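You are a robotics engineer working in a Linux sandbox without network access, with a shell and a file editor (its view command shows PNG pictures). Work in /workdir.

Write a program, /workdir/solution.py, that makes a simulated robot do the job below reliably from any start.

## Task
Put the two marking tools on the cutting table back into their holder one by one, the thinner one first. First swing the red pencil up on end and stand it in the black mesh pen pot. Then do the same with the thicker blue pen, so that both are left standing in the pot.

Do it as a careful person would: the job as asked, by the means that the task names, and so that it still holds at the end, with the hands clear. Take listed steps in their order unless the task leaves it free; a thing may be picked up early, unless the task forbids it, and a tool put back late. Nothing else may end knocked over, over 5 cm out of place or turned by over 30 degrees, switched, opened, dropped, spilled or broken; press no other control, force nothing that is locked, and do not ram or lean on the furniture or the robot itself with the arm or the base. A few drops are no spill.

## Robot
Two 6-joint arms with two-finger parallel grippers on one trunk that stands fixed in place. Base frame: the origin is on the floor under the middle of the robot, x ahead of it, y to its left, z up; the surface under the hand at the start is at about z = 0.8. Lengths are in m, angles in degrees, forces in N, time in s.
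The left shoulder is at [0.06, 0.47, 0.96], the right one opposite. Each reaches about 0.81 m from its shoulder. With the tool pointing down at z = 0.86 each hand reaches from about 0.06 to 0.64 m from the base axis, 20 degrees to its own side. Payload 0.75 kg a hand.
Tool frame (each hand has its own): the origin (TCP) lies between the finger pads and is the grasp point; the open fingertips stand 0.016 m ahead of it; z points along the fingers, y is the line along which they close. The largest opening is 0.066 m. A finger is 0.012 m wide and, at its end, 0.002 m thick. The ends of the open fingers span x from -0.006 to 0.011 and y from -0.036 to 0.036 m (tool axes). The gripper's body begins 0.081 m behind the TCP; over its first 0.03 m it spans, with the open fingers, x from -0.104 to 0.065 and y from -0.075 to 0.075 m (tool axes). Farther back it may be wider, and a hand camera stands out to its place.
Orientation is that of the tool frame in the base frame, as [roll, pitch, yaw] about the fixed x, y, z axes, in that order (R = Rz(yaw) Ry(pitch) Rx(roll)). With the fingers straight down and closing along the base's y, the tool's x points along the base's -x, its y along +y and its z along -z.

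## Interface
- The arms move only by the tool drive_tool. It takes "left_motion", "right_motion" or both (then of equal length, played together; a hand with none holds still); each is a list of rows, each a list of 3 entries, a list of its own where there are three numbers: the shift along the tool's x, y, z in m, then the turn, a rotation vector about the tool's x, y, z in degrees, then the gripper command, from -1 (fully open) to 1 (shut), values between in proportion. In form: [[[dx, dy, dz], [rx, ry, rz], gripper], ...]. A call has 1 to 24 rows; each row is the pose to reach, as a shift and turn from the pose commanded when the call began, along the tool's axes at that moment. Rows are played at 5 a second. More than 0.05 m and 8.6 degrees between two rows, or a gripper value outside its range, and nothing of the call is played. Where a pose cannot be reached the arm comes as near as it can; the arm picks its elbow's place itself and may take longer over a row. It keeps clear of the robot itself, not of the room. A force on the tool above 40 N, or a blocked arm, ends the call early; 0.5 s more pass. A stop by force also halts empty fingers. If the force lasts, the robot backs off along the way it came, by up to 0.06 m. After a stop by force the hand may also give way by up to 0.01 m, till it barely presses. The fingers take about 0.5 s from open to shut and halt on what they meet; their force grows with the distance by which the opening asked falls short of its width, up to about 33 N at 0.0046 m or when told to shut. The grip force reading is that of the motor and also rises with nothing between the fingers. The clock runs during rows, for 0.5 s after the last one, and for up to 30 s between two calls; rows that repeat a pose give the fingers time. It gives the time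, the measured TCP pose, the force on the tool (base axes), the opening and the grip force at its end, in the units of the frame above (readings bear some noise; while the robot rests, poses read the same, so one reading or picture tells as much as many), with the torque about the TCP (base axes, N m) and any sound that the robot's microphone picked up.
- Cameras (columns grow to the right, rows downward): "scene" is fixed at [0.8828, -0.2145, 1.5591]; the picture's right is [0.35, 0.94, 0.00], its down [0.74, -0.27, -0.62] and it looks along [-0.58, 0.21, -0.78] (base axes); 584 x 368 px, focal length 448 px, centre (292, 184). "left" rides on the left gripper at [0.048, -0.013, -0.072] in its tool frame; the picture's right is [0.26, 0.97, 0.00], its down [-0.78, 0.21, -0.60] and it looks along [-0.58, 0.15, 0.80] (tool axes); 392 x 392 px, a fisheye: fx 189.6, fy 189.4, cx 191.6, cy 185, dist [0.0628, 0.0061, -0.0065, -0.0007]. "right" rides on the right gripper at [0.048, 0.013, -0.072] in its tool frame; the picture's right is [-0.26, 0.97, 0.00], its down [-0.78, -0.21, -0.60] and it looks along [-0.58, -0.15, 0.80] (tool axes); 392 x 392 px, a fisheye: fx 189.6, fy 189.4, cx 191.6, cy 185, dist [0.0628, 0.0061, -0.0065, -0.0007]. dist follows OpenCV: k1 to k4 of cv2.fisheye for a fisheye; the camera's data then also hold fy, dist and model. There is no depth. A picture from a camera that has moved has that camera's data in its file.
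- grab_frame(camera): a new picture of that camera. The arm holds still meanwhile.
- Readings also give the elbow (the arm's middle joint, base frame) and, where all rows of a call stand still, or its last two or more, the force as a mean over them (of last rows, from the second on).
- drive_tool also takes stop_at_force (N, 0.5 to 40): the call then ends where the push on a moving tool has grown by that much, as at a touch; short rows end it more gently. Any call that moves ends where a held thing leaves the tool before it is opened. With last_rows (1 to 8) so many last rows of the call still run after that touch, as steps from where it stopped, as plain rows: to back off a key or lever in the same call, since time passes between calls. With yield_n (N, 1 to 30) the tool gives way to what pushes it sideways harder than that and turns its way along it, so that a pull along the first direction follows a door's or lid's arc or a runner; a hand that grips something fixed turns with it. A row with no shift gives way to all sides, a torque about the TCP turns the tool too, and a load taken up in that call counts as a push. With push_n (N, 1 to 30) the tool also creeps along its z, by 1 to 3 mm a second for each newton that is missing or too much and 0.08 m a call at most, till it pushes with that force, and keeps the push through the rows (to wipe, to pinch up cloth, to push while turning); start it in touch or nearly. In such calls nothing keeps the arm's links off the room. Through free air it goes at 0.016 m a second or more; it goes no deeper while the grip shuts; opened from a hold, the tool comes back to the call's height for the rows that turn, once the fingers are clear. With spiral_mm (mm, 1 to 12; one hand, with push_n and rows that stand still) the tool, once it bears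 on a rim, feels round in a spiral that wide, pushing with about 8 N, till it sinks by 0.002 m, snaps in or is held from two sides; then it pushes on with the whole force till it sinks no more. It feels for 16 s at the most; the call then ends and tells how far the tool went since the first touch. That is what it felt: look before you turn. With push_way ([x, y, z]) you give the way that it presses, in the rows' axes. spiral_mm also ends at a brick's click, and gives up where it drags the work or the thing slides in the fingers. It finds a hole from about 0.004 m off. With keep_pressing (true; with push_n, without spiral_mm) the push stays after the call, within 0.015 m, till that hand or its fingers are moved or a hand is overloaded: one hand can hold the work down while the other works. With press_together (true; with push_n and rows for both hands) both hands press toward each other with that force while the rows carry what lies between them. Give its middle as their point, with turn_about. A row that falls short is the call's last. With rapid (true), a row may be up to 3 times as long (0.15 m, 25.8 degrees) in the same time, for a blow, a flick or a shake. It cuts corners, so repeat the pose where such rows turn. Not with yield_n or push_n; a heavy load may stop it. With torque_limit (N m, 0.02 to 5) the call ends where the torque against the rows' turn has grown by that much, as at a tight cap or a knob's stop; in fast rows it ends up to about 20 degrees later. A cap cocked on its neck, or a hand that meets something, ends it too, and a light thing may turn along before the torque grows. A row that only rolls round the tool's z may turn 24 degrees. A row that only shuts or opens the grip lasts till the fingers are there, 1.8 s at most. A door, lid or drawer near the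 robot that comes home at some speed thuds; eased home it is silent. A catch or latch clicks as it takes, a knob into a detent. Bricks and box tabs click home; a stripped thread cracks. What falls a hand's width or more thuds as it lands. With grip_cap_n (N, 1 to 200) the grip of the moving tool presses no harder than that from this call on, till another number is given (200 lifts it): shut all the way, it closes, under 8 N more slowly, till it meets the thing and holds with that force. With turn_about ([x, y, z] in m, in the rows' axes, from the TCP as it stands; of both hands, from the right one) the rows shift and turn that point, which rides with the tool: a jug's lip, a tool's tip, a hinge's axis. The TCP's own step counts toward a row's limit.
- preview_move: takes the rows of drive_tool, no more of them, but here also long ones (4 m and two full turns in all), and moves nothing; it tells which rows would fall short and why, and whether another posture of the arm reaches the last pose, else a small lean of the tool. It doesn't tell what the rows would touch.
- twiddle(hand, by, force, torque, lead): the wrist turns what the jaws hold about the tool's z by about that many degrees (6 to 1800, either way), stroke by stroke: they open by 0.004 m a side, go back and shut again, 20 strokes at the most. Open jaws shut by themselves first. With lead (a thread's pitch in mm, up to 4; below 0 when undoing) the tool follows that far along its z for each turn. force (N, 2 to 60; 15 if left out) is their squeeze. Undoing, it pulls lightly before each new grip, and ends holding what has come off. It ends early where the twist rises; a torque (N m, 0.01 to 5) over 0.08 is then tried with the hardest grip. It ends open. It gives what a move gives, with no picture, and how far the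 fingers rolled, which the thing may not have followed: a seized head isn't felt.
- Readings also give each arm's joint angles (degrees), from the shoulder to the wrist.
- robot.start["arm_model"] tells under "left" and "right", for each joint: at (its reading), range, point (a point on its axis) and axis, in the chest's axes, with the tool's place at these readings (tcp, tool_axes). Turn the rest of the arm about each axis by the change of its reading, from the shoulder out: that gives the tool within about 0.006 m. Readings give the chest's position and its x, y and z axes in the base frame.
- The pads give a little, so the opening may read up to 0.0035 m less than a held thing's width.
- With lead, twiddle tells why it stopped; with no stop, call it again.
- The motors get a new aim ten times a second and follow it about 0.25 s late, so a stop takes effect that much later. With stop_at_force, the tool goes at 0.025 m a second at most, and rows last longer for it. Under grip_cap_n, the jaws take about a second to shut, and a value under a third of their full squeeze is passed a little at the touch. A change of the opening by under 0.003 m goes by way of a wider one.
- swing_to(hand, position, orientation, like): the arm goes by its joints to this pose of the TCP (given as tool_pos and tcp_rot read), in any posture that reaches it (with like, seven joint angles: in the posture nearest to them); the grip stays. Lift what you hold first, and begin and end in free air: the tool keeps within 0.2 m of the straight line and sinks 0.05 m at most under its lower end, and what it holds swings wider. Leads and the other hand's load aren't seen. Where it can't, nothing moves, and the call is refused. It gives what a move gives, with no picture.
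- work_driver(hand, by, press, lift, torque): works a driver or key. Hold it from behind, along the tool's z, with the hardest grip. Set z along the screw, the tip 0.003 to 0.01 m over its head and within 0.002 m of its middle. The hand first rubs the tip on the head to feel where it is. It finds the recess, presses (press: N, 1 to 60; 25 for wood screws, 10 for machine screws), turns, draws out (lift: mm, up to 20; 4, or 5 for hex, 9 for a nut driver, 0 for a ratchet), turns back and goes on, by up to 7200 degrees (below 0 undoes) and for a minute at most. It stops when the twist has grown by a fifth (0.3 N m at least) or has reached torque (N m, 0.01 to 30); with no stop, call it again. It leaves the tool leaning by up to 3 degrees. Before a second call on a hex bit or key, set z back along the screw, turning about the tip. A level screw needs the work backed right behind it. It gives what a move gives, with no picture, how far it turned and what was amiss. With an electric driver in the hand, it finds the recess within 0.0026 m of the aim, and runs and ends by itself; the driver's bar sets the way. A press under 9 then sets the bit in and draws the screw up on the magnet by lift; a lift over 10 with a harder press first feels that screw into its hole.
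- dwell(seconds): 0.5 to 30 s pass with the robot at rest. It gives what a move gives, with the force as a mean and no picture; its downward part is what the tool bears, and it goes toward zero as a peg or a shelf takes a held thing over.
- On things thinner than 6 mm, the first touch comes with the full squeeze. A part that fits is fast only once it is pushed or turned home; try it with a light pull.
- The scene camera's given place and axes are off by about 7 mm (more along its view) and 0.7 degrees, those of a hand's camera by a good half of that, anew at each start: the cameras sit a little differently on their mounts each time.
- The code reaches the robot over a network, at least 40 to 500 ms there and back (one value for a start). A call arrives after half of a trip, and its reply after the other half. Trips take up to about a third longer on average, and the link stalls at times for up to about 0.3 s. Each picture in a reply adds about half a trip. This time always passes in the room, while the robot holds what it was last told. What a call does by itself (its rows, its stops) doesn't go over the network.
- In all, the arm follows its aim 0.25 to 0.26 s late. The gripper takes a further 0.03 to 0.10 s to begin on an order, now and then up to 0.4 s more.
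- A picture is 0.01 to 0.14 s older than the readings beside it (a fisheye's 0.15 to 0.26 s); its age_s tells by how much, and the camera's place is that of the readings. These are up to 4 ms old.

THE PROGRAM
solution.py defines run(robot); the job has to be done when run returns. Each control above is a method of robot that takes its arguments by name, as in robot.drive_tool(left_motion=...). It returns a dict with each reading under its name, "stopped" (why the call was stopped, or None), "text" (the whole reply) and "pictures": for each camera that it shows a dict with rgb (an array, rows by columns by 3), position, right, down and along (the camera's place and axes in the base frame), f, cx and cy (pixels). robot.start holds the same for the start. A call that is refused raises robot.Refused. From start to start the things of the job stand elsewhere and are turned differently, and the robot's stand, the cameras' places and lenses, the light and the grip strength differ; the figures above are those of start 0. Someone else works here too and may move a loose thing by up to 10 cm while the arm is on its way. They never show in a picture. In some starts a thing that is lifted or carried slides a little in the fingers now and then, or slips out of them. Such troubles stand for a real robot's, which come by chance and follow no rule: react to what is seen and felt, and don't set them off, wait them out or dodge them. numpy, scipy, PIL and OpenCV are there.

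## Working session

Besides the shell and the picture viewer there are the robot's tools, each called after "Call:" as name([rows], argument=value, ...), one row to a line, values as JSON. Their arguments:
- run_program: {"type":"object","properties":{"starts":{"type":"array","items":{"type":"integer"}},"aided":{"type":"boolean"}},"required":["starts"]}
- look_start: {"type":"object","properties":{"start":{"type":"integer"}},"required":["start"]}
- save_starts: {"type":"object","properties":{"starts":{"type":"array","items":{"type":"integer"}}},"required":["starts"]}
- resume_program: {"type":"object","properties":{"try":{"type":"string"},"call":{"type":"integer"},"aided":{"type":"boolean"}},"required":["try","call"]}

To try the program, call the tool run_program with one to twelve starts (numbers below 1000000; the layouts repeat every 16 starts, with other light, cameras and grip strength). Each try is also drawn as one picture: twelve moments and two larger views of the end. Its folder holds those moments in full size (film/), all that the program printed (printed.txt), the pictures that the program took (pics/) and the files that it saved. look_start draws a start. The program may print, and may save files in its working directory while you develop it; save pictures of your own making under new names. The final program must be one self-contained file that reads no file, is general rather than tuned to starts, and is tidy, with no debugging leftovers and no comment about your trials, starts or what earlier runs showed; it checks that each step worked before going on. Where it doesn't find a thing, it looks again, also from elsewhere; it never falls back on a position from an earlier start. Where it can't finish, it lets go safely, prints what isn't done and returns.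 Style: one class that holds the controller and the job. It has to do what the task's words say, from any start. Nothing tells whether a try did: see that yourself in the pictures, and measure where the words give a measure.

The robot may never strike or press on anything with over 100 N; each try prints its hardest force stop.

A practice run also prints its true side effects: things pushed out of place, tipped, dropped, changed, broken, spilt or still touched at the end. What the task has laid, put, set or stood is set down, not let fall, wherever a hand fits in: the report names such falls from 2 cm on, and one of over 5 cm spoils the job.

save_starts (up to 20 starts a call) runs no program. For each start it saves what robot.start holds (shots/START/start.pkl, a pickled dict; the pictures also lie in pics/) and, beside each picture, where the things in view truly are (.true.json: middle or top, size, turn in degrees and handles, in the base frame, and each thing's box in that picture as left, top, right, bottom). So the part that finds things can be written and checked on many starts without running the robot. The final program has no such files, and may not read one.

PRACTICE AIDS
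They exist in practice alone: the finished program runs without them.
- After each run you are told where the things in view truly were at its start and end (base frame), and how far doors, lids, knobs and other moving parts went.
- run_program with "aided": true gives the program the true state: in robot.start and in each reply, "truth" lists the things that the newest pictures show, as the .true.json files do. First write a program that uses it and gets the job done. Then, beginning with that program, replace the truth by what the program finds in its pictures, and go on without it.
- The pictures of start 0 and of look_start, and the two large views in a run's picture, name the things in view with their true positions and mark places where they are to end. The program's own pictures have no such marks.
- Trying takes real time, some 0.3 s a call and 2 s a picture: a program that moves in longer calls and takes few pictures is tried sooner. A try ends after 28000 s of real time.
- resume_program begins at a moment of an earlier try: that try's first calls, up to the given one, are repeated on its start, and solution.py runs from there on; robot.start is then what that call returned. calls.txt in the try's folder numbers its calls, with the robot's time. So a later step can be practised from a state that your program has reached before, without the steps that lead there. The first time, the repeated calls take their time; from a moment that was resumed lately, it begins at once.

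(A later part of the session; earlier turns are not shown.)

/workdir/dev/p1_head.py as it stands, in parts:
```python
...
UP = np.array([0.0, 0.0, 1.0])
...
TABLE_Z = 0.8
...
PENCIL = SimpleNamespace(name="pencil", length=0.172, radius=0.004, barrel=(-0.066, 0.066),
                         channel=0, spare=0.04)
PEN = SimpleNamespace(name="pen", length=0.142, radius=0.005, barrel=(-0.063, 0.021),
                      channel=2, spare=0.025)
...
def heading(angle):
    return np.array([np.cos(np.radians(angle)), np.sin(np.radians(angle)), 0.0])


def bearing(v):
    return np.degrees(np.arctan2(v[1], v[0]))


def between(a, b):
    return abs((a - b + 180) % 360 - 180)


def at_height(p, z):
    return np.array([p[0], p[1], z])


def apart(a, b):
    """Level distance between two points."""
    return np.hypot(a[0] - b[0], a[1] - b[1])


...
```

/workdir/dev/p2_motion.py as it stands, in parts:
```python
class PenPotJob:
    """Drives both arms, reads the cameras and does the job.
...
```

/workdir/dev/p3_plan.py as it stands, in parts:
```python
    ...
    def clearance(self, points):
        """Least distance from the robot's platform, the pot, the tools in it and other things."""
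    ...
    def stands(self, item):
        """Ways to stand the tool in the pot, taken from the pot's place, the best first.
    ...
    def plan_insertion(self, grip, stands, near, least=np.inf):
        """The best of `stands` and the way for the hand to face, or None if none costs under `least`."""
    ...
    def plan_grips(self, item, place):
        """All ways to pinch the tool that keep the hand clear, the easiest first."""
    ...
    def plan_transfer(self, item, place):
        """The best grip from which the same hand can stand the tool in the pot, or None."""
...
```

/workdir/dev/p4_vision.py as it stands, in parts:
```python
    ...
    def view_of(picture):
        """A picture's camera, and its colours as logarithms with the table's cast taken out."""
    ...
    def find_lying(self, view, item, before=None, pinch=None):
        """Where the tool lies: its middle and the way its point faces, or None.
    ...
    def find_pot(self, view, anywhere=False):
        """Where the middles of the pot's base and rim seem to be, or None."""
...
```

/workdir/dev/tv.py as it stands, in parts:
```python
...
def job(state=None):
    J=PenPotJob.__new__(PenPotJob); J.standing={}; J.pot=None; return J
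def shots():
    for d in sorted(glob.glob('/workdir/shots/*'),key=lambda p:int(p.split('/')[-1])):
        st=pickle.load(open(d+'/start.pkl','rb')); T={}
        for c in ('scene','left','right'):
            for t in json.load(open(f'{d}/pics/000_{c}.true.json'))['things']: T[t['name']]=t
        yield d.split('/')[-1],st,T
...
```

```bash
cd /workdir/dev && cat > tv1.py <<'E'
from tv import *
J=job()
for n,st,T in shots():
    o=n
    for cam in ('scene','left','right'):
        v=J.view_of(st['pictures'][cam]); J.pot=None; r=J.find_pot(v,True)
        o+=' || pot '+('-' if r is None else f"{apart(r[0],T['pen pot']['centre'])*1000:.0f}")
        for it in (PENCIL,PEN):
            p=J.find_lying(v,it); t=T[it.name]
            o+=f' {it.name} '+('-' if not p else f"{apart(p.centre,t['centre'])*1000:.0f}/{(between(bearing(p.axis),t['yaw']) if it is PEN else abs((bearing(p.axis)-t['yaw']+90)%180-90)):.0f}")
    print(o)
E
python tv1.py
cat > tplan.py <<'E'
from tv import *
rng=np.random.default_rng(0); none=0; N=0; t0=time.time()
for n,st,T in shots():
    if int(n)>15: break
    J=PenPotJob(SimpleNamespace(start=st)); J.pot=at_height(T['pen pot']['centre'],TABLE_Z)
    b=T['clothes brush']; d=heading(b['yaw']); J.clutter=np.array([at_height(b['centre'],z)+d*a+np.cross(d,UP)*w for a in np.linspace(-.075,.075,11) for w in (-.02,.02) for z in (.81,.83)])
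    for it in (PENCIL,PEN):
        J.away=bearing(J.pot-J.arms['right'].shoulder) if it is PENCIL else None; o=f'{n} {it.name}'
        for k in range(7):
            while True:
                c=np.array(T[it.name]['centre'])+(k>0)*rng.uniform(.04,.1)*heading(rng.uniform(0,360)); ax=heading(T[it.name]['yaw']+(k>0)*rng.uniform(-40,40))
                P=c+np.outer(np.linspace(-.5,.5,15)*it.length,ax)
                if k==0 or (J.clearance(P)>0.012 and P[:,0].min()>.24): break
            g=J.plan_transfer(it,SimpleNamespace(centre=c,axis=ax)); N+=1
            if k==0: g0=g
            if g is None: none+=1; o+=f' | NONE {c[:2].round(2)} {bearing(ax):.0f} grips {len(J.plan_grips(it,SimpleNamespace(centre=c,axis=ax)))}'
            else: o+=f' | {g.hand[0]}{"+" if g.axis[0]>0 else "-"}{np.degrees(np.arcsin(g.axis[2])):.0f}/{g.roll} {g.cost:.1f}'
        print(o,flush=True)
        u=heading(J.plan_insertion(g0,J.stands(it),g0.joints).stand.way); J.standing[it.name]=0.006*UP-0.031*u+np.outer(np.linspace(0,.172,40),u*.545+UP*.839)
print(none,N,(time.time()-t0)/N)
E
python tplan.py
```

```text
0 || pot 7 pencil 17/0 pen 9/1 || pot - pencil 11/1 pen - || pot - pencil 25/1 pen 14/0
1 || pot 9 pencil 7/1 pen 15/1 || pot - pencil 21/0 pen - || pot - pencil 33/3 pen 13/3
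2 || pot 16 pencil 19/0 pen 18/0 || pot 9 pencil 15/2 pen - || pot - pencil 20/2 pen 9/2
3 || pot 18 pencil 25/0 pen 14/2 || pot 4 pencil 11/0 pen 6/1 || pot - pencil - pen 20/3
4 || pot 17 pencil 17/0 pen 19/1 || pot - pencil 15/0 pen - || pot - pencil 29/2 pen 31/1
5 || pot 9 pencil 10/0 pen 9/0 || pot - pencil 19/3 pen - || pot - pencil 22/1 pen 13/1
6 || pot 6 pencil 11/1 pen 10/3 || pot - pencil 27/2 pen 26/1 || pot - pencil - pen 17/3
7 || pot 16 pencil 14/0 pen 13/0 || pot - pencil 11/2 pen - || pot - pencil 47/2 pen 33/1
8 || pot 10 pencil 15/1 pen 11/1 || pot - pencil 19/3 pen - || pot - pencil - pen 12/3
9 || pot 13 pencil 12/0 pen 17/3 || pot - pencil 2/3 pen - || pot - pencil 18/1 pen 35/0
10 || pot 20 pencil 39/0 pen 20/0 || pot - pencil 17/2 pen - || pot 13 pencil 40/2 pen 6/1
11 || pot 13 pencil 17/1 pen 13/2 || pot - pencil 16/3 pen 47/6 || pot - pencil 38/1 pen 16/3
12 || pot 4 pencil 3/0 pen 7/1 || pot - pencil 6/1 pen - || pot - pencil 5/3 pen 8/5
13 || pot 13 pencil 10/1 pen 16/1 || pot - pencil 6/2 pen - || pot 8 pencil 32/4 pen 11/4
14 || pot - pencil 2/1 pen - || pot - pencil 13/3 pen - || pot - pencil 5/1 pen -
15 || pot 14 pencil 8/0 pen 14/1 || pot - pencil 17/2 pen - || pot - pencil - pen 17/0
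16 || pot 9 pencil 9/1 pen 12/2 || pot 26 pencil 20/2 pen - || pot - pencil 37/1 pen 11/0
17 || pot 16 pencil 21/1 pen 13/0 || pot - pencil 20/0 pen - || pot - pencil 29/3 pen 11/3
18 || pot 22 pencil 19/0 pen 18/0 || pot 9 pencil - pen - || pot - pencil - pen 8/2
19 || pot 15 pencil 21/1 pen 15/2 || pot 8 pencil 15/2 pen 12/0 || pot - pencil - pen 17/3
20 || pot 16 pencil 14/0 pen 16/4 || pot - pencil 14/1 pen - || pot - pencil 30/3 pen 19/2
21 || pot 10 pencil 13/0 pen 8/0 || pot - pencil 22/1 pen - || pot - pencil 16/2 pen 35/177
22 || pot 6 pencil 16/0 pen 3/3 || pot - pencil 35/3 pen - || pot 13 pencil - pen 19/2
23 || pot 9 pencil 11/1 pen 6/3 || pot - pencil 10/3 pen - || pot - pencil 46/4 pen 29/0
24 || pot 10 pencil - pen 15/0 || pot - pencil 22/4 pen 26/3 || pot - pencil 46/5 pen 8/4
25 || pot 17 pencil 21/0 pen 19/1 || pot - pencil 5/3 pen - || pot - pencil 37/0 pen 49/1
26 || pot 12 pencil 9/0 pen 12/0 || pot - pencil 8/3 pen - || pot 10 pencil - pen 2/1
27 || pot 13 pencil 10/1 pen 12/1 || pot - pencil 9/3 pen - || pot - pencil 35/1 pen 10/4
28 || pot 12 pencil 16/1 pen 13/1 || pot - pencil 13/1 pen - || pot - pencil - pen 7/5
29 || pot 9 pencil 2/0 pen 4/1 || pot - pencil 7/2 pen 15/1 || pot 8 pencil 23/4 pen -
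30 || pot 4 pencil 2/0 pen 5/0 || pot - pencil 12/2 pen - || pot - pencil 20/1 pen 10/4
31 || pot 13 pencil 16/0 pen 16/0 || pot - pencil 19/2 pen - || pot - pencil - pen 25/1
32 || pot 9 pencil 10/0 pen 4/4 || pot - pencil 9/2 pen - || pot - pencil - pen 11/0
33 || pot 9 pencil 18/1 pen 8/0 || pot - pencil 25/0 pen - || pot - pencil 38/2 pen -
34 || pot 9 pencil 17/0 pen 12/2 || pot - pencil 6/2 pen - || pot - pencil 25/2 pen 8/2
35 || pot 11 pencil 18/1 pen 13/3 || pot - pencil - pen 8/0 || pot - pencil - pen 17/3
0 pencil | l+20/10 1.2 | l+20/0 0.0 | l+20/0 0.0 | l+20/0 0.6 | l+20/0 0.0 | l+20/0 0.0 | l+10/-10 1.7
0 pen | r+20/0 0.0 | r+20/0 0.0 | r+20/0 0.0 | r+20/0 0.0 | r+20/0 0.0 | r+20/0 0.0 | r+20/0 0.0
1 pencil | r+10/0 0.2 | l+20/0 0.0 | l+10/0 0.3 | r+10/0 0.2 | l+20/0 0.0 | r+20/0 0.0 | l+20/0 0.0
1 pen | r+20/0 0.0 | r+20/0 0.2 | r+20/0 0.0 | r+10/-10 1.8 | r-20/0 2.0 | r+20/0 0.3 | r+20/0 0.0
2 pencil | l+30/0 1.0 | r+20/-10 1.7 | r+20/0 0.0 | r+20/10 1.4 | r+20/0 0.2 | r+20/0 0.6 | l+20/10 1.3
2 pen | r+20/0 0.0 | r+20/-10 1.4 | r+20/0 0.0 | r+20/0 0.0 | r+20/0 0.0 | r+20/0 0.0 | r+20/0 0.2
3 pencil | l+20/0 0.2 | l+20/0 0.0 | l+20/0 0.0 | l+20/0 0.0 | l+20/0 0.0 | l+20/10 1.3 | l+20/0 0.0
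3 pen | r+20/0 0.0 | r+20/0 0.0 | r+20/0 0.0 | r+20/0 0.0 | r+20/0 0.0 | r+20/0 0.0 | r+20/0 0.0
4 pencil | l+20/0 0.0 | l+20/0 0.0 | l+20/0 0.1 | l+10/0 0.4 | l+20/0 0.0 | l+20/0 0.1 | l+20/10 1.2
4 pen | r+20/0 0.0 | r+20/0 0.0 | r+20/-10 1.6 | r+20/0 0.0 | r+20/0 0.0 | r+20/0 0.0 | r+20/0 0.0
5 pencil | l+20/0 0.1 | l+20/0 0.0 | l+20/0 0.0 | l+20/0 0.0 | l+20/0 0.0 | r+20/0 0.0 | l+20/0 0.0
5 pen | r+20/0 0.0 | r+20/0 0.0 | r+20/0 0.0 | r+20/0 0.0 | r+20/0 0.0 | r+20/0 0.0 | r+20/0 0.0
6 pencil | l+20/0 0.9 | l+20/0 0.0 | l+10/0 0.6 | l+10/0 0.2 | l+20/0 0.0 | l+10/0 0.2 | l+20/0 0.0
6 pen | r+20/0 0.0 | r+20/0 0.0 | r+20/0 0.0 | r+20/0 0.1 | r+20/0 0.0 | r+20/0 0.0 | r+10/-10 2.2
7 pencil | l+20/0 0.0 | l+20/0 0.0 | l+10/0 0.2 | l+20/0 0.0 | l+20/0 0.2 | l+20/0 0.0 | l+20/0 0.0
7 pen | r+20/10 1.5 | r+20/0 0.1 | r-30/0 5.8 | r+30/0 1.0 | r+20/0 0.0 | NONE [ 0.61 -0.12] 151 grips 0 | r+20/0 0.0
8 pencil | l+20/0 0.0 | l+20/0 0.0 | l+10/0 0.3 | l+10/0 0.2 | l+20/0 0.0 | l+10/0 0.5 | l+20/0 0.0
8 pen | r+20/0 0.0 | r+10/0 0.2 | r+20/0 0.0 | r+20/0 0.0 | r+20/0 0.0 | r+10/0 0.2 | r+20/0 0.0
9 pencil | l+20/0 0.0 | l+20/0 0.0 | l+20/0 0.0 | l+20/0 0.0 | l+20/0 0.0 | l+20/0 0.0 | l+20/10 1.2
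9 pen | r+30/0 1.1 | r+20/0 0.0 | r+20/0 0.0 | r+20/-20 2.5 | r-20/0 2.1 | r+20/0 0.0 | r+20/0 0.0
10 pencil | l+10/0 0.2 | l+10/0 0.3 | l+10/0 0.2 | l+10/0 0.2 | l+10/0 0.8 | l+10/0 0.3 | l+10/0 0.2
10 pen | r+20/20 3.3 | r-10/20 5.0 | r-10/20 5.2 | r+10/-10 1.6 | r-20/0 2.0 | r+20/0 0.0 | r+20/0 0.0
11 pencil | l+10/0 0.2 | l+10/0 0.2 | r+20/0 0.0 | r+20/0 0.0 | l+10/0 0.2 | r+20/0 0.0 | l+10/0 0.2
11 pen | r+20/0 0.0 | r+20/0 0.0 | r+10/0 0.3 | r+20/0 0.0 | r+20/0 0.0 | r+20/0 0.2 | r+20/0 0.0
12 pencil | r+30/0 3.4 | l+0/0 1.0 | r+30/0 1.8 | r-10/0 3.0 | r+30/0 1.2 | r+20/0 0.0 | l+0/0 1.0
12 pen | r+20/0 0.3 | r+20/0 0.0 | r+20/0 0.6 | r+10/0 0.3 | r+20/0 0.0 | r+20/0 0.0 | r+20/0 0.0
13 pencil | l+20/0 0.0 | l+20/0 0.0 | l+10/0 0.4 | l+10/0 0.3 | l+10/0 0.3 | l+20/0 0.0 | l+20/0 0.0
13 pen | r+20/0 0.0 | r+20/0 0.0 | r+20/0 0.0 | r+20/0 0.0 | r+20/0 0.0 | r+20/0 0.0 | r+20/0 0.0
14 pencil | l+20/0 0.0 | l+20/0 0.3 | l+10/0 0.2 | l+20/0 0.0 | l+20/0 0.1 | r+10/0 0.3 | l+20/0 0.0
14 pen | r+20/0 0.0 | r+20/0 0.0 | r+20/0 0.0 | r+20/0 0.0 | r+20/0 0.1 | r+20/0 0.0 | r+20/0 0.0
15 pencil | l+20/0 0.0 | l+20/0 0.5 | l+20/0 0.0 | l+20/0 0.5 | l+20/20 2.6 | l+20/10 1.3 | l+20/0 0.0
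15 pen | r+10/-10 1.6 | r+20/0 0.0 | r-10/10 4.0 | r-0/20 10.0 | r+30/10 3.5 | r+10/-20 3.0 | r+20/0 0.0
1 224 0.1874525398015976
```

Call:
run_program(starts=[0,1,12,14], aided=true)

```text
start 0: the program ran to its end; ended at 167 s after 113 calls; force stops 0; side effects: none; picture: runs/007_start0/film.png
truly, at the start (base frame, m): pencil middle [0.457, 0.178, 0.804], turned 149.0 degrees; pen middle [0.502, -0.246, 0.805], turned 155.0 degrees; clothes brush middle [0.34, 0.355, 0.816], turned -78.0 degrees; pen pot middle [0.53, 0.022, 0.849], turned 161.0 degrees; curved ruler middle [0.777, 0.326, 0.801], turned -97.0 degrees
truly, at the end (base frame, m): pencil middle [0.543, 0.032, 0.876], turned 26.0 degrees; pen pot top [0.53, 0.022, 0.804], turned 161.0 degrees; pen middle [0.55, 0.021, 0.869], turned 41.0 degrees; clothes brush middle [0.34, 0.355, 0.816], turned -78.0 degrees
The pencil and the pen stand in the pot.

start 1: the program ran to its end; ended at 159 s after 117 calls; force stops 0; side effects: none; picture: runs/007_start1/film.png
truly, at the start (base frame, m): pencil middle [0.335, 0.044, 0.804], turned 36.0 degrees; pen middle [0.474, -0.172, 0.805], turned 170.0 degrees; clothes brush middle [0.34, 0.305, 0.816], turned -78.0 degrees; pen pot middle [0.551, -0.081, 0.849], turned -17.0 degrees
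truly, at the end (base frame, m): pencil middle [0.567, -0.086, 0.876], turned 6.0 degrees; pen pot top [0.551, -0.081, 0.804], turned -17.0 degrees; pen middle [0.558, -0.074, 0.863], turned -4.0 degrees; clothes brush middle [0.34, 0.305, 0.816], turned -78.0 degrees
The pencil and the pen stand in the pot.

start 12: the program ran to its end; ended at 189 s after 126 calls; force stops 0; side effects: none; picture: runs/007_start12/film.png
truly, at the start (base frame, m): pencil middle [0.514, 0.089, 0.804], turned 44.0 degrees; pen middle [0.568, -0.308, 0.805], turned -61.0 degrees; pen pot middle [0.515, -0.163, 0.849], turned -23.0 degrees; clothes brush middle [0.34, 0.355, 0.816], turned -78.0 degrees
truly, at the end (base frame, m): pencil middle [0.531, -0.164, 0.876], turned 2.0 degrees; pen pot top [0.515, -0.163, 0.804], turned -23.0 degrees; pen middle [0.534, -0.153, 0.87], turned -17.0 degrees; clothes brush middle [0.34, 0.355, 0.816], turned -78.0 degrees; pen pot middle [0.515, -0.163, 0.849], turned -23.0 degrees
The pencil and the pen stand in the pot.

start 14: the program ran to its end; ended at 203 s after 155 calls; force stops 0; side effects: none; picture: runs/007_start14/film.png
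truly, at the start (base frame, m): pencil middle [0.319, 0.158, 0.804], turned 36.0 degrees; pen pot top [0.521, 0.03, 0.804], turned -32.0 degrees; pen middle [0.509, -0.18, 0.805], turned -104.0 degrees; clothes brush middle [0.34, 0.355, 0.816], turned -78.0 degrees; pen pot middle [0.521, 0.03, 0.849], turned -32.0 degrees
truly, at the end (base frame, m): pencil middle [0.527, 0.048, 0.877], turned 38.0 degrees; pen pot top [0.521, 0.03, 0.804], turned -32.0 degrees; pen middle [0.531, 0.03, 0.864], turned 54.0 degrees
the right arm was stopped: stopped in row 6 (right hand): the held thing left the tool; the commanded pose is now the measured one
The pencil and the pen stand in the pot.
```

```bash
cd /workdir && cp solution.py dev/sol_007.py && grep -v "look#" runs/007_start14/notes.txt | cut -c1-190
```

```text
1.6  pot None
1.6  lying pencil place[321, 158, 804] -143 true [319, 158, 804] 36.0 z[0.8, 0.808]
1.6  lying pen None true [509, -180, 805] -104.0 z[0.8, 0.81]
12.5  pot [[520, 16, 806], [516, 20, 896]]
12.5  lying pen None true [509, -180, 805] -104.0 z[0.8, 0.81]
12.5 PLAN grip left way -143 roll 0 axis 20/0 len 132 drift [0, 0, 0] cost 0.1 [34, 29, 100, 22, 60, 58]
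16.1  lying pencil place[331, 157, 804] -146 true [319, 158, 804] 36.0 z[0.8, 0.808]
16.1  pot None
19.1  lying pencil place[329, 159, 804] 33 true [319, 158, 804] 36.0 z[0.8, 0.808]
20.5  lying pencil place[327, 159, 804] 33 true [319, 158, 804] 36.0 z[0.8, 0.808]
33.9  touched 0.2 [1.3, 0.3, 9.8]
33.9  lying pencil place[327, 159, 804] 33 true [319, 158, 804] 36.0 z[0.8, 0.808]
35.5  fingers 0.018 0.0187 tip -0.1 [4.0, -1.9, 8.1]
38.5  touched -0.1 [-0.5, 1.5, 7.2]
39.9  fingers 0 0.0055 tip -0.0 [7.5, -2.8, 9.0]
41.6  pot [[512, 26, 806], [510, 30, 896]]
53.2 PRESENT plan az -15 way 20 lean 20 spot [0, 0, 51] cost 1.3 q [57, 28, 76, -76, 40, 88]
53.2  pot [[526, 20, 806], [524, 16, 896]]
53.2  pot None
53.2  fit 1 True
53.2  measured 1 grip left way -143 roll 0 axis 23/-1 len 134 drift [-2, -12, -1] cost 0.1 foot-pot [2, -12, 142] err [-5, -3, 11]
55.0  pot [[526, 20, 806], [524, 16, 896]]
55.0  pot None
55.0  fit 1 True
55.0  measured 1 grip left way -143 roll 0 axis 23/-1 len 134 drift [-2, -14, -1] cost 0.1 foot-pot [2, -2, 119] err [-4, -5, 12]
57.0  pot [[526, 20, 806], [524, 16, 896]]
57.0  pot None
57.0  fit 1 True
57.0  measured 1 grip left way -143 roll 0 axis 23/-1 len 134 drift [-1, -13, -1] cost 0.1 foot-pot [1, 2, 86] err [-4, -4, 11]
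61.3  before release foot-pot [-12, -6, 13] true [533, 37, 884] 22.0 z[0.803, 0.965] true [509, -180, 805] -104.0 z[0.8, 0.81] true [521, 30, 849] -32.0 z[0.8, 0.898]
62.9  fingers 0.032 0.0323 tip 130.0 [2.0, -2.4, 4.9]
75.4  pot [[526, 20, 806], [524, 16, 896]]
75.4  pot [[514, 28, 806], [510, 30, 896]]
75.4  standing pencil 2 [535, 25, 875] way 23 true [535, 38, 876] 23.0 z[0.803, 0.949]
75.4  pot [[514, 28, 806], [510, 30, 896]]
75.4  lying pen None true [509, -180, 805] -104.0 z[0.8, 0.81]
79.3  lying pen place[512, -190, 805] -106 true [509, -180, 805] -104.0 z[0.8, 0.81]
79.3 PLAN grip right way 74 roll 0 axis 20/0 len 117 drift [0, 0, 0] cost 0.0 [22, 32, 94, 23, 43, 112]
85.1  lying pen place[512, -177, 805] -105 true [509, -180, 805] -104.0 z[0.8, 0.81]
85.1  pot None
87.1  lying pen place[511, -176, 805] -104 true [509, -180, 805] -104.0 z[0.8, 0.81]
88.6  lying pen place[510, -176, 805] -104 true [509, -180, 805] -104.0 z[0.8, 0.81]
101.9  touched -0.3 [-3.0, -2.5, 9.1]
101.9  lying pen place[510, -176, 805] -104 true [509, -180, 805] -104.0 z[0.8, 0.81]
103.5  fingers 0.018 0.0185 tip -0.2 [-5.5, -3.5, 4.9]
106.5  touched -0.3 [-1.2, -0.7, 6.4]
107.9  fingers 0 0.008 tip -0.3 [5.4, 0.8, 6.4]
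109.7  pot [[514, 28, 806], [510, 30, 896]]
112.5 FAIL in play the right arm was stopped: stopped in row 6 (right hand): the held thing left the tool; the commanded pose is now the measured one
113.9  fingers 0.032 0.0319 tip 106.0 [-7.0, -3.1, -3.4]
115.3 LET GO
115.3  pot [[514, 28, 806], [510, 30, 896]]
115.3  standing pen 1 None true [504, -206, 804] -108.0 z[0.796, 0.812]
123.7  pot [[514, 28, 806], [510, 30, 896]]
123.7  pot [[522, 14, 806], [520, 16, 896]]
123.7  standing pen 2 None true [504, -206, 804] -108.0 z[0.796, 0.812]
131.9  pot [[514, 28, 806], [510, 30, 896]]
131.9  pot [[522, 14, 806], [520, 16, 896]]
131.9  pot [[526, 22, 806], [524, 22, 896]]
131.9  standing pen 3 None true [504, -206, 804] -108.0 z[0.796, 0.812]
136.5  pot [[514, 28, 806], [510, 30, 896]]
136.5  pot [[522, 14, 806], [520, 16, 896]]
136.5  pot [[526, 22, 806], [524, 22, 896]]
136.5  pot [[514, 28, 806], [510, 30, 896]]
136.5  standing pen 4 None true [504, -206, 804] -108.0 z[0.796, 0.812]
136.5  pot [[514, 28, 806], [510, 30, 896]]
136.5  lying pen place[497, -206, 805] -108 true [504, -206, 804] -108.0 z[0.796, 0.812]
136.5 PLAN grip right way 72 roll 0 axis 20/0 len 117 drift [0, 0, 0] cost 0.0 [21, 29, 101, 24, 40, 111]
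141.6  lying pen place[507, -204, 805] -108 true [504, -206, 804] -108.0 z[0.796, 0.812]
141.6  pot None
144.6  lying pen place[506, -202, 805] -108 true [504, -206, 804] -108.0 z[0.796, 0.812]
147.0  lying pen place[505, -202, 805] -108 true [504, -206, 804] -108.0 z[0.796, 0.812]
160.4  touched -0.1 [-5.2, -3.1, 8.1]
160.4  lying pen place[505, -202, 805] -107 true [504, -206, 804] -108.0 z[0.796, 0.812]
161.9  fingers 0.018 0.0176 tip -0.1 [-0.3, -1.7, 5.4]
165.2  touched -0.2 [1.6, -1.7, 6.8]
166.6  fingers 0 0.0082 tip 0.0 [5.5, -0.2, 5.9]
168.4  pot [[514, 28, 806], [510, 30, 896]]
179.0 PRESENT plan az 18 way 20 lean 10 spot [5, -18, 51] cost 2.8 q [57, 31, 73, -76, 38, 88]
179.0  pot [[524, 18, 806], [520, 22, 896]]
179.0  pot [[514, 28, 806], [510, 30, 896]]
179.0  fit 2 True
179.0  measured 2 grip right way 72 roll 0 axis 20/-1 len 115 drift [-6, -4, 1] cost 0.0 foot-pot [-1, -23, 153] err [-5, 5, 4]
181.0  pot [[524, 18, 806], [520, 22, 896]]
181.0  pot [[514, 28, 806], [510, 30, 896]]
181.0  fit 2 True
181.0  measured 2 grip right way 72 roll 0 axis 21/-1 len 114 drift [-7, -4, 1] cost 0.0 foot-pot [8, -20, 123] err [-5, 5, 4]
183.0  pot [[524, 18, 806], [520, 22, 896]]
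183.0  pot [[514, 28, 806], [510, 30, 896]]
183.0  fit 2 True
183.0  measured 2 grip right way 72 roll 0 axis 21/-2 len 115 drift [-6, -5, 1] cost 0.0 foot-pot [6, -22, 83] err [-4, 4, 4]
187.2  before release foot-pot [-2, -21, 7] true [535, 38, 876] 23.0 z[0.803, 0.949] true [533, 9, 874] 14.0 z[0.803, 0.945] true [521, 30, 849] -32.0 z[0.8, 0.898]
189.6  fingers 0.032 0.0321 tip 117.0 [-1.9, -3.2, -0.6]
203.1  pot [[524, 20, 806], [520, 24, 896]]
203.1  pot [[514, 28, 806], [510, 30, 896]]
203.1  standing pen 2 [503, 34, 865] way 100 true [531, 30, 864] 54.0 z[0.802, 0.925]
```

View /workdir/runs/007_start14/film.png

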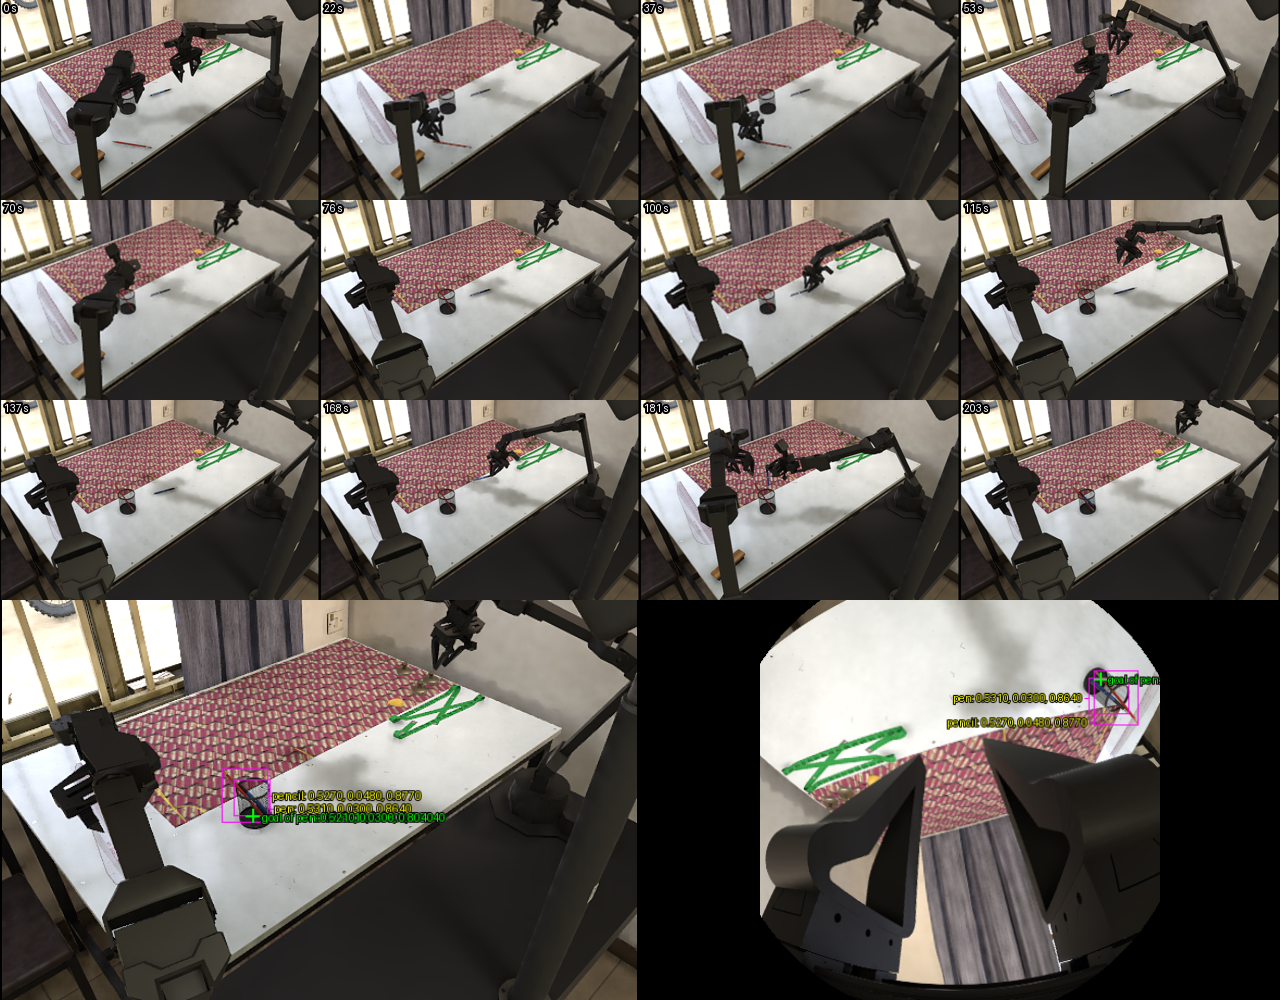

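Call:
run_program(starts=[18,19,20,21,22,23,24,25,26,27,29,31], aided=true)

```text
start 18: the program ran to its end; ended at 141 s after 117 calls; force stops 0; side effects: none; picture: runs/008_start18/film.png
truly, at the start (base frame, m): pencil middle [0.436, 0.053, 0.804], turned 97.0 degrees; pen pot top [0.556, 0.063, 0.804], turned 31.0 degrees; pen middle [0.477, -0.158, 0.805], turned -20.0 degrees; pen pot middle [0.556, 0.063, 0.849], turned 31.0 degrees; clothes brush middle [0.34, 0.405, 0.816], turned -78.0 degrees
truly, at the end (base frame, m): pencil middle [0.569, 0.076, 0.876], turned 16.0 degrees; pen pot top [0.556, 0.063, 0.804], turned 31.0 degrees; pen middle [0.549, 0.069, 0.863], turned -98.0 degrees; clothes brush middle [0.34, 0.405, 0.816], turned -78.0 degrees
The pencil and the pen stand in the pot.

start 19: the program ran to its end; ended at 138 s after 106 calls; force stops 0; side effects: none; picture: runs/008_start19/film.png
truly, at the start (base frame, m): pencil middle [0.584, 0.193, 0.804], turned -98.0 degrees; pen pot top [0.477, 0.123, 0.804], turned 135.0 degrees; pen middle [0.409, -0.135, 0.805], turned 120.0 degrees; pen pot middle [0.477, 0.123, 0.849], turned 135.0 degrees; clothes brush middle [0.34, 0.455, 0.816], turned -78.0 degrees
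truly, at the end (base frame, m): pencil middle [0.486, 0.138, 0.875], turned -151.0 degrees; pen pot top [0.477, 0.123, 0.804], turned 135.0 degrees; pen middle [0.489, 0.12, 0.863], turned -134.0 degrees; clothes brush middle [0.34, 0.455, 0.816], turned -78.0 degrees; pen pot middle [0.477, 0.123, 0.849], turned 135.0 degrees
The pencil and the pen stand in the pot.

start 20: the program ran to its end; ended at 136 s after 109 calls; force stops 0; side effects: none; picture: runs/008_start20/film.png
truly, at the start (base frame, m): pencil middle [0.347, 0.159, 0.804], turned -13.0 degrees; pen pot top [0.529, -0.013, 0.804], turned -48.0 degrees; pen middle [0.546, -0.235, 0.805], turned 127.0 degrees; clothes brush middle [0.34, 0.355, 0.816], turned -78.0 degrees; pen pot middle [0.529, -0.013, 0.849], turned -48.0 degrees
truly, at the end (base frame, m): pencil middle [0.545, -0.009, 0.876], turned 10.0 degrees; pen pot top [0.529, -0.013, 0.804], turned -48.0 degrees; pen middle [0.536, -0.022, 0.864], turned -163.0 degrees; clothes brush middle [0.34, 0.355, 0.816], turned -78.0 degrees
The pencil and the pen stand in the pot.

start 21: the program ran to its end; ended at 128 s after 105 calls; force stops 0; side effects: none; picture: runs/008_start21/film.png
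truly, at the start (base frame, m): pencil middle [0.418, 0.154, 0.804], turned -172.0 degrees; pen middle [0.482, -0.28, 0.805], turned -120.0 degrees; clothes brush middle [0.34, 0.355, 0.816], turned -78.0 degrees; pen pot middle [0.546, -0.006, 0.849], turned -75.0 degrees
truly, at the end (base frame, m): pencil middle [0.558, 0.004, 0.875], turned -158.0 degrees; pen pot top [0.546, -0.006, 0.804], turned -75.0 degrees; pen middle [0.559, -0.013, 0.864], turned 37.0 degrees; clothes brush middle [0.34, 0.355, 0.816], turned -78.0 degrees
The pencil and the pen stand in the pot.

start 22: the program ran to its end; ended at 269 s after 224 calls; force stops 0; side effects: none; picture: runs/008_start22/film.png
truly, at the start (base frame, m): pencil middle [0.512, 0.184, 0.804], turned 137.0 degrees; pen pot top [0.518, -0.008, 0.804], turned 131.0 degrees; pen middle [0.507, -0.159, 0.805], turned 112.0 degrees; pen pot middle [0.518, -0.008, 0.849], turned 131.0 degrees; clothes brush middle [0.34, 0.355, 0.816], turned -78.0 degrees
truly, at the end (base frame, m): pencil middle [0.534, 0.0, 0.876], turned -3.0 degrees; pen pot top [0.518, -0.008, 0.804], turned 132.0 degrees; pen middle [0.527, -0.017, 0.866], turned -145.0 degrees; clothes brush middle [0.34, 0.355, 0.816], turned -78.0 degrees
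the pen does not keep still
The pencil and the pen stand in the pot.

start 23: the program ran to its end; ended at 204 s after 140 calls; force stops 0; side effects: none; picture: runs/008_start23/film.png
truly, at the start (base frame, m): pencil middle [0.451, 0.094, 0.804], turned 152.0 degrees; pen pot top [0.54, -0.031, 0.804], turned 179.0 degrees; pen middle [0.536, -0.159, 0.805], turned 163.0 degrees; pen pot middle [0.54, -0.031, 0.849], turned 179.0 degrees; clothes brush middle [0.34, 0.355, 0.816], turned -78.0 degrees
truly, at the end (base frame, m): pencil middle [0.556, -0.038, 0.877], turned 2.0 degrees; pen pot top [0.54, -0.031, 0.804], turned 179.0 degrees; pen middle [0.549, -0.024, 0.863], turned -11.0 degrees
the pencil does not keep still
The pencil and the pen stand in the pot.

start 24: the program ran to its end; ended at 180 s after 114 calls; force stops 0; side effects: none; picture: runs/008_start24/film.png
truly, at the start (base frame, m): pencil middle [0.44, 0.23, 0.804], turned -171.0 degrees; pen pot top [0.569, 0.021, 0.804], turned -111.0 degrees; pen middle [0.37, -0.147, 0.805], turned -6.0 degrees; clothes brush middle [0.34, 0.355, 0.816], turned -78.0 degrees; pen pot middle [0.569, 0.021, 0.849], turned -111.0 degrees
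truly, at the end (base frame, m): pencil middle [0.584, 0.019, 0.875], turned -174.0 degrees; pen pot top [0.568, 0.022, 0.804], turned -110.0 degrees; pen middle [0.576, 0.03, 0.863], turned -2.0 degrees; clothes brush middle [0.34, 0.355, 0.816], turned -78.0 degrees
The pencil and the pen stand in the pot.

start 25: the program ran to its end; ended at 546 s after 325 calls; force stops 1, the hardest at 40 N; side effects: none; picture: runs/008_start25/film.png
truly, at the start (base frame, m): pencil middle [0.439, 0.131, 0.804], turned 51.0 degrees; pen middle [0.527, -0.152, 0.805], turned 176.0 degrees; pen pot middle [0.493, -0.009, 0.849], turned 131.0 degrees; clothes brush middle [0.34, 0.355, 0.816], turned -78.0 degrees
truly, at the end (base frame, m): pencil middle [0.507, 0.006, 0.876], turned 28.0 degrees; pen pot top [0.495, -0.003, 0.804], turned 135.0 degrees; pen middle [0.506, -0.008, 0.863], turned 34.0 degrees; clothes brush middle [0.34, 0.355, 0.816], turned -78.0 degrees
the left arm was stopped: stopped in row 6 (left hand): the held thing left the tool; the commanded pose is now the measured one
the left arm was stopped: stopped in row 1 (left hand): the force on the tool passed its limit at 40 N (the readings are from after the stop); the commanded pose is now the measured one
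the fingers missed the pencil
the left arm was stopped: stopped in row 6 (left hand): the held thing left the tool; the commanded pose is now the measured one
the right arm was stopped: stopped in row 1 (right hand): the held thing left the tool; the commanded pose is now the measured one
The pencil and the pen stand in the pot.

start 26: the program ran to its end; ended at 177 s after 102 calls; force stops 0; side effects: none; picture: runs/008_start26/film.png
truly, at the start (base frame, m): pencil middle [0.416, 0.191, 0.804], turned 142.0 degrees; pen middle [0.6, -0.216, 0.805], turned 161.0 degrees; clothes brush middle [0.39, 0.355, 0.816], turned -78.0 degrees; pen pot middle [0.578, -0.1, 0.849], turned -95.0 degrees
truly, at the end (base frame, m): pencil middle [0.592, -0.094, 0.875], turned -153.0 degrees; pen pot top [0.578, -0.1, 0.804], turned -95.0 degrees; pen middle [0.581, -0.086, 0.864], turned 18.0 degrees; clothes brush middle [0.39, 0.355, 0.816], turned -78.0 degrees
The pencil and the pen stand in the pot.

start 27: the program ran to its end; ended at 225 s after 157 calls; force stops 0; side effects: none; picture: runs/008_start27/film.png
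truly, at the start (base frame, m): pencil middle [0.368, 0.042, 0.804], turned 54.0 degrees; pen middle [0.363, -0.278, 0.805], turned -168.0 degrees; pen pot middle [0.501, -0.109, 0.849], turned 75.0 degrees; clothes brush middle [0.34, 0.305, 0.816], turned -78.0 degrees
truly, at the end (base frame, m): pencil middle [0.501, -0.092, 0.875], turned -120.0 degrees; pen pot top [0.501, -0.109, 0.804], turned 75.0 degrees; pen middle [0.514, -0.106, 0.864], turned -99.0 degrees; clothes brush middle [0.34, 0.305, 0.816], turned -78.0 degrees
the right arm was stopped: stopped in row 10 (right hand): the held thing left the tool; the commanded pose is now the measured one
The pencil and the pen stand in the pot.

start 29: the program ran to its end; ended at 134 s after 100 calls; force stops 0; side effects: none; picture: runs/008_start29/film.png
truly, at the start (base frame, m): pencil middle [0.411, 0.292, 0.804], turned 95.0 degrees; pen pot top [0.555, -0.014, 0.804], turned 170.0 degrees; pen middle [0.358, -0.214, 0.805], turned 128.0 degrees; pen pot middle [0.555, -0.014, 0.849], turned 170.0 degrees; clothes brush middle [0.34, 0.405, 0.816], turned -78.0 degrees
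truly, at the end (base frame, m): pencil middle [0.567, -0.005, 0.875], turned -155.0 degrees; pen pot top [0.555, -0.014, 0.804], turned 170.0 degrees; pen middle [0.564, -0.018, 0.862], turned -154.0 degrees; clothes brush middle [0.34, 0.405, 0.816], turned -78.0 degrees
The pencil and the pen stand in the pot.

start 31: the program ran to its end; ended at 183 s after 121 calls; force stops 0; side effects: none; picture: runs/008_start31/film.png
truly, at the start (base frame, m): pencil middle [0.497, 0.091, 0.804], turned 70.0 degrees; pen pot top [0.48, -0.05, 0.804], turned -90.0 degrees; pen middle [0.5, -0.157, 0.805], turned 159.0 degrees; pen pot middle [0.48, -0.05, 0.849], turned -90.0 degrees; clothes brush middle [0.34, 0.355, 0.816], turned -78.0 degrees
truly, at the end (base frame, m): pencil middle [0.493, -0.04, 0.876], turned 28.0 degrees; pen pot top [0.48, -0.05, 0.804], turned -90.0 degrees; pen middle [0.49, -0.053, 0.863], turned 34.0 degrees; clothes brush middle [0.34, 0.355, 0.816], turned -78.0 degrees
The pencil and the pen stand in the pot.
```

```bash
cd /workdir; for s in 22 23; do echo == $s; grep -E "lying|PLAN|FAIL|touched" runs/008_start$s/notes.txt | cut -c1-130 | sed 's/ z\[.*//' | head -52; done
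```

```text
== 22
1.6  lying pencil place[505, 199, 804] 137 true [512, 184, 804] 137.0
1.6  lying pen place[504, -158, 805] 109 true [507, -159, 805] 112.0
1.6 PLAN grip left way -43 roll 0 axis 20/0 len 132 drift [0, 0, 0] cost 0.9 [28, 25, 107, 11, 29, 156]
10.6  lying pencil place[505, 190, 804] 137 true [512, 184, 804] 137.0
12.6  lying pencil place[508, 193, 804] 137 true [512, 184, 804] 137.0
13.9  lying pencil place[508, 195, 804] 137 true [512, 184, 804] 137.0
26.2  touched 2.0 [-4.7, 3.4, 8.0]
26.2  lying pencil place[509, 196, 804] 137 true [512, 184, 804] 137.0
30.7  touched 1.5 [-1.5, -0.8, 7.2]
76.7  lying pen place[503, -159, 805] 108 true [507, -159, 805] 112.0
76.7 PLAN grip right way 108 roll 0 axis 20/0 len 117 drift [0, 0, 0] cost 0.0 [22, 44, 72, 22, 64, 85]
81.4  lying pen place[507, -149, 805] 110 true [507, -159, 805] 112.0
83.4  lying pen place[509, -156, 805] 109 true [507, -159, 805] 112.0
84.8  lying pen place[509, -158, 805] 109 true [507, -159, 805] 112.0
95.8  touched 4.2 [-0.5, -0.4, 7.0]
95.8  lying pen place[523, -199, 805] -71 true [507, -159, 805] 112.0
98.3 PLAN grip right way 109 roll 0 axis 20/0 len 117 drift [0, 0, 0] cost 0.0 [18, 45, 70, 22, 67, 80]
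99.7  lying pen place[507, -145, 805] 110 true [507, -159, 805] 112.0
99.7 PLAN grip right way 110 roll 0 axis 20/0 len 117 drift [0, 0, 0] cost 0.0 [24, 46, 68, 22, 67, 85]
101.5  lying pen place[506, -149, 805] 110 true [507, -159, 805] 112.0
103.5  lying pen place[508, -156, 805] 109 true [507, -159, 805] 112.0
104.8  lying pen place[509, -157, 805] 109 true [507, -159, 805] 112.0
115.8  touched 4.5 [-1.5, -1.0, 8.1]
115.8  lying pen place[524, -200, 805] -71 true [507, -159, 805] 112.0
118.2 PLAN grip right way 109 roll 0 axis 20/0 len 117 drift [0, 0, 0] cost 0.0 [17, 45, 70, 22, 68, 80]
119.6  lying pen place[507, -145, 805] 110 true [507, -159, 805] 112.0
119.6 PLAN grip right way 110 roll 0 axis 20/0 len 117 drift [0, 0, 0] cost 0.0 [24, 46, 68, 22, 67, 85]
121.4  lying pen place[506, -150, 805] 110 true [507, -159, 805] 112.0
123.4  lying pen place[509, -156, 805] 109 true [507, -159, 805] 112.0
124.7  lying pen place[509, -157, 805] 109 true [507, -159, 805] 112.0
135.8  touched 4.4 [0.5, 0.4, 7.8]
135.8  lying pen place[523, -199, 805] -71 true [507, -159, 805] 112.0
138.2 PLAN grip right way 109 roll 0 axis 20/0 len 117 drift [0, 0, 0] cost 0.0 [18, 45, 70, 22, 67, 80]
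139.7  lying pen place[507, -145, 805] 110 true [507, -159, 805] 112.0
139.7 FAIL in pick_up the pen does not keep still
161.3  lying pen place[503, -159, 805] 108 true [507, -159, 805] 112.0
161.3 PLAN grip right way 108 roll 0 axis 20/0 len 117 drift [0, 0, 0] cost 0.0 [22, 44, 72, 22, 64, 85]
166.4  lying pen place[508, -149, 805] 110 true [507, -159, 805] 112.0
168.3  lying pen place[508, -156, 805] 109 true [507, -159, 805] 112.0
169.7  lying pen place[509, -157, 805] 109 true [507, -159, 805] 112.0
180.7  touched 4.4 [4.2, 2.1, 8.2]
180.7  lying pen place[524, -200, 805] -71 true [507, -159, 805] 112.0
183.0 PLAN grip right way 109 roll 0 axis 20/0 len 117 drift [0, 0, 0] cost 0.0 [17, 45, 70, 22, 67, 80]
184.6  lying pen place[507, -145, 805] 110 true [507, -159, 805] 112.0
184.6 PLAN grip right way 110 roll 0 axis 20/0 len 117 drift [0, 0, 0] cost 0.0 [24, 46, 68, 22, 67, 85]
186.4  lying pen place[506, -150, 805] 110 true [507, -159, 805] 112.0
188.4  lying pen place[509, -156, 805] 109 true [507, -159, 805] 112.0
189.8  lying pen place[509, -157, 805] 109 true [507, -159, 805] 112.0
200.9  touched 4.3 [-0.5, -0.6, 7.7]
200.9  lying pen place[523, -199, 805] -71 true [507, -159, 805] 112.0
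203.2 PLAN grip right way 109 roll 0 axis 20/0 len 117 drift [0, 0, 0] cost 0.0 [18, 45, 70, 22, 67, 80]
204.7  lying pen place[507, -146, 805] 110 true [507, -159, 805] 112.0
== 23
1.7  lying pencil place[451, 105, 804] 151 true [451, 94, 804] 152.0
1.7  lying pen place[539, -154, 805] 160 true [536, -159, 805] 163.0
1.7 PLAN grip left way -29 roll 0 axis 20/0 len 132 drift [0, 0, 0] cost 0.0 [47, 27, 103, -12, 31, -153]
13.8  lying pencil place[440, 100, 804] 150 true [451, 94, 804] 152.0
16.0  lying pencil place[475, 153, 804] 149 true [489, 155, 804] 150.0
18.0 PLAN grip left way -31 roll 10 axis 20/0 len 132 drift [0, 0, 0] cost 1.2 [44, 26, 105, -26, 33, -149]
19.6  lying pencil place[509, 142, 804] -32 true [489, 155, 804] 150.0
19.6 PLAN grip left way -32 roll 10 axis 20/0 len 132 drift [0, 0, 0] cost 1.3 [42, 31, 97, -22, 36, -155]
21.3  lying pencil place[476, 164, 804] -32 true [489, 155, 804] 150.0
21.3 PLAN grip left way -32 roll 10 axis 20/0 len 132 drift [0, 0, 0] cost 1.2 [43, 26, 107, -26, 32, -151]
23.0  lying pencil place[499, 148, 804] -32 true [489, 155, 804] 150.0
23.0 PLAN grip left way -32 roll 10 axis 20/0 len 132 drift [0, 0, 0] cost 1.2 [42, 29, 100, -23, 35, -154]
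24.7  lying pencil place[477, 163, 804] -32 true [489, 155, 804] 150.0
24.7 PLAN grip left way -32 roll 10 axis 20/0 len 132 drift [0, 0, 0] cost 1.2 [43, 26, 107, -25, 32, -151]
26.5  lying pencil place[504, 145, 804] -32 true [489, 155, 804] 150.0
26.5 FAIL in pick_up the pencil does not keep still
53.1  lying pencil place[490, 166, 804] -30 true [489, 155, 804] 150.0
53.1  lying pen place[539, -154, 805] 159 true [536, -159, 805] 163.0
53.1 PLAN grip left way -30 roll 10 axis 20/0 len 132 drift [0, 0, 0] cost 1.2 [41, 27, 105, -25, 33, -152]
62.0  lying pencil place[476, 163, 804] -32 true [489, 155, 804] 150.0
64.2  lying pencil place[477, 162, 804] 148 true [489, 155, 804] 150.0
65.8  lying pencil place[478, 162, 804] 149 true [489, 155, 804] 150.0
77.0  touched 4.4 [-3.1, 3.9, 5.6]
77.0  lying pencil place[478, 162, 804] 149 true [489, 155, 804] 150.0
83.1  touched 2.6 [0.3, -1.5, 6.8]
127.8  lying pen place[539, -154, 805] 159 true [536, -159, 805] 163.0
127.8 PLAN grip right way -21 roll 10 axis 20/0 len 117 drift [0, 0, 0] cost 1.6 [42, 37, 85, -21, 42, -101]
135.1  lying pen place[532, -152, 805] 163 true [536, -159, 805] 163.0
137.3  lying pen place[534, -159, 805] 162 true [536, -159, 805] 163.0
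140.0  lying pen place[534, -161, 805] 162 true [536, -159, 805] 163.0
154.4  touched 3.3 [-1.5, 0.5, 8.7]
154.4  lying pen place[534, -162, 805] 161 true [536, -159, 805] 163.0
159.5  touched 2.1 [0.0, 0.7, 5.7]
```

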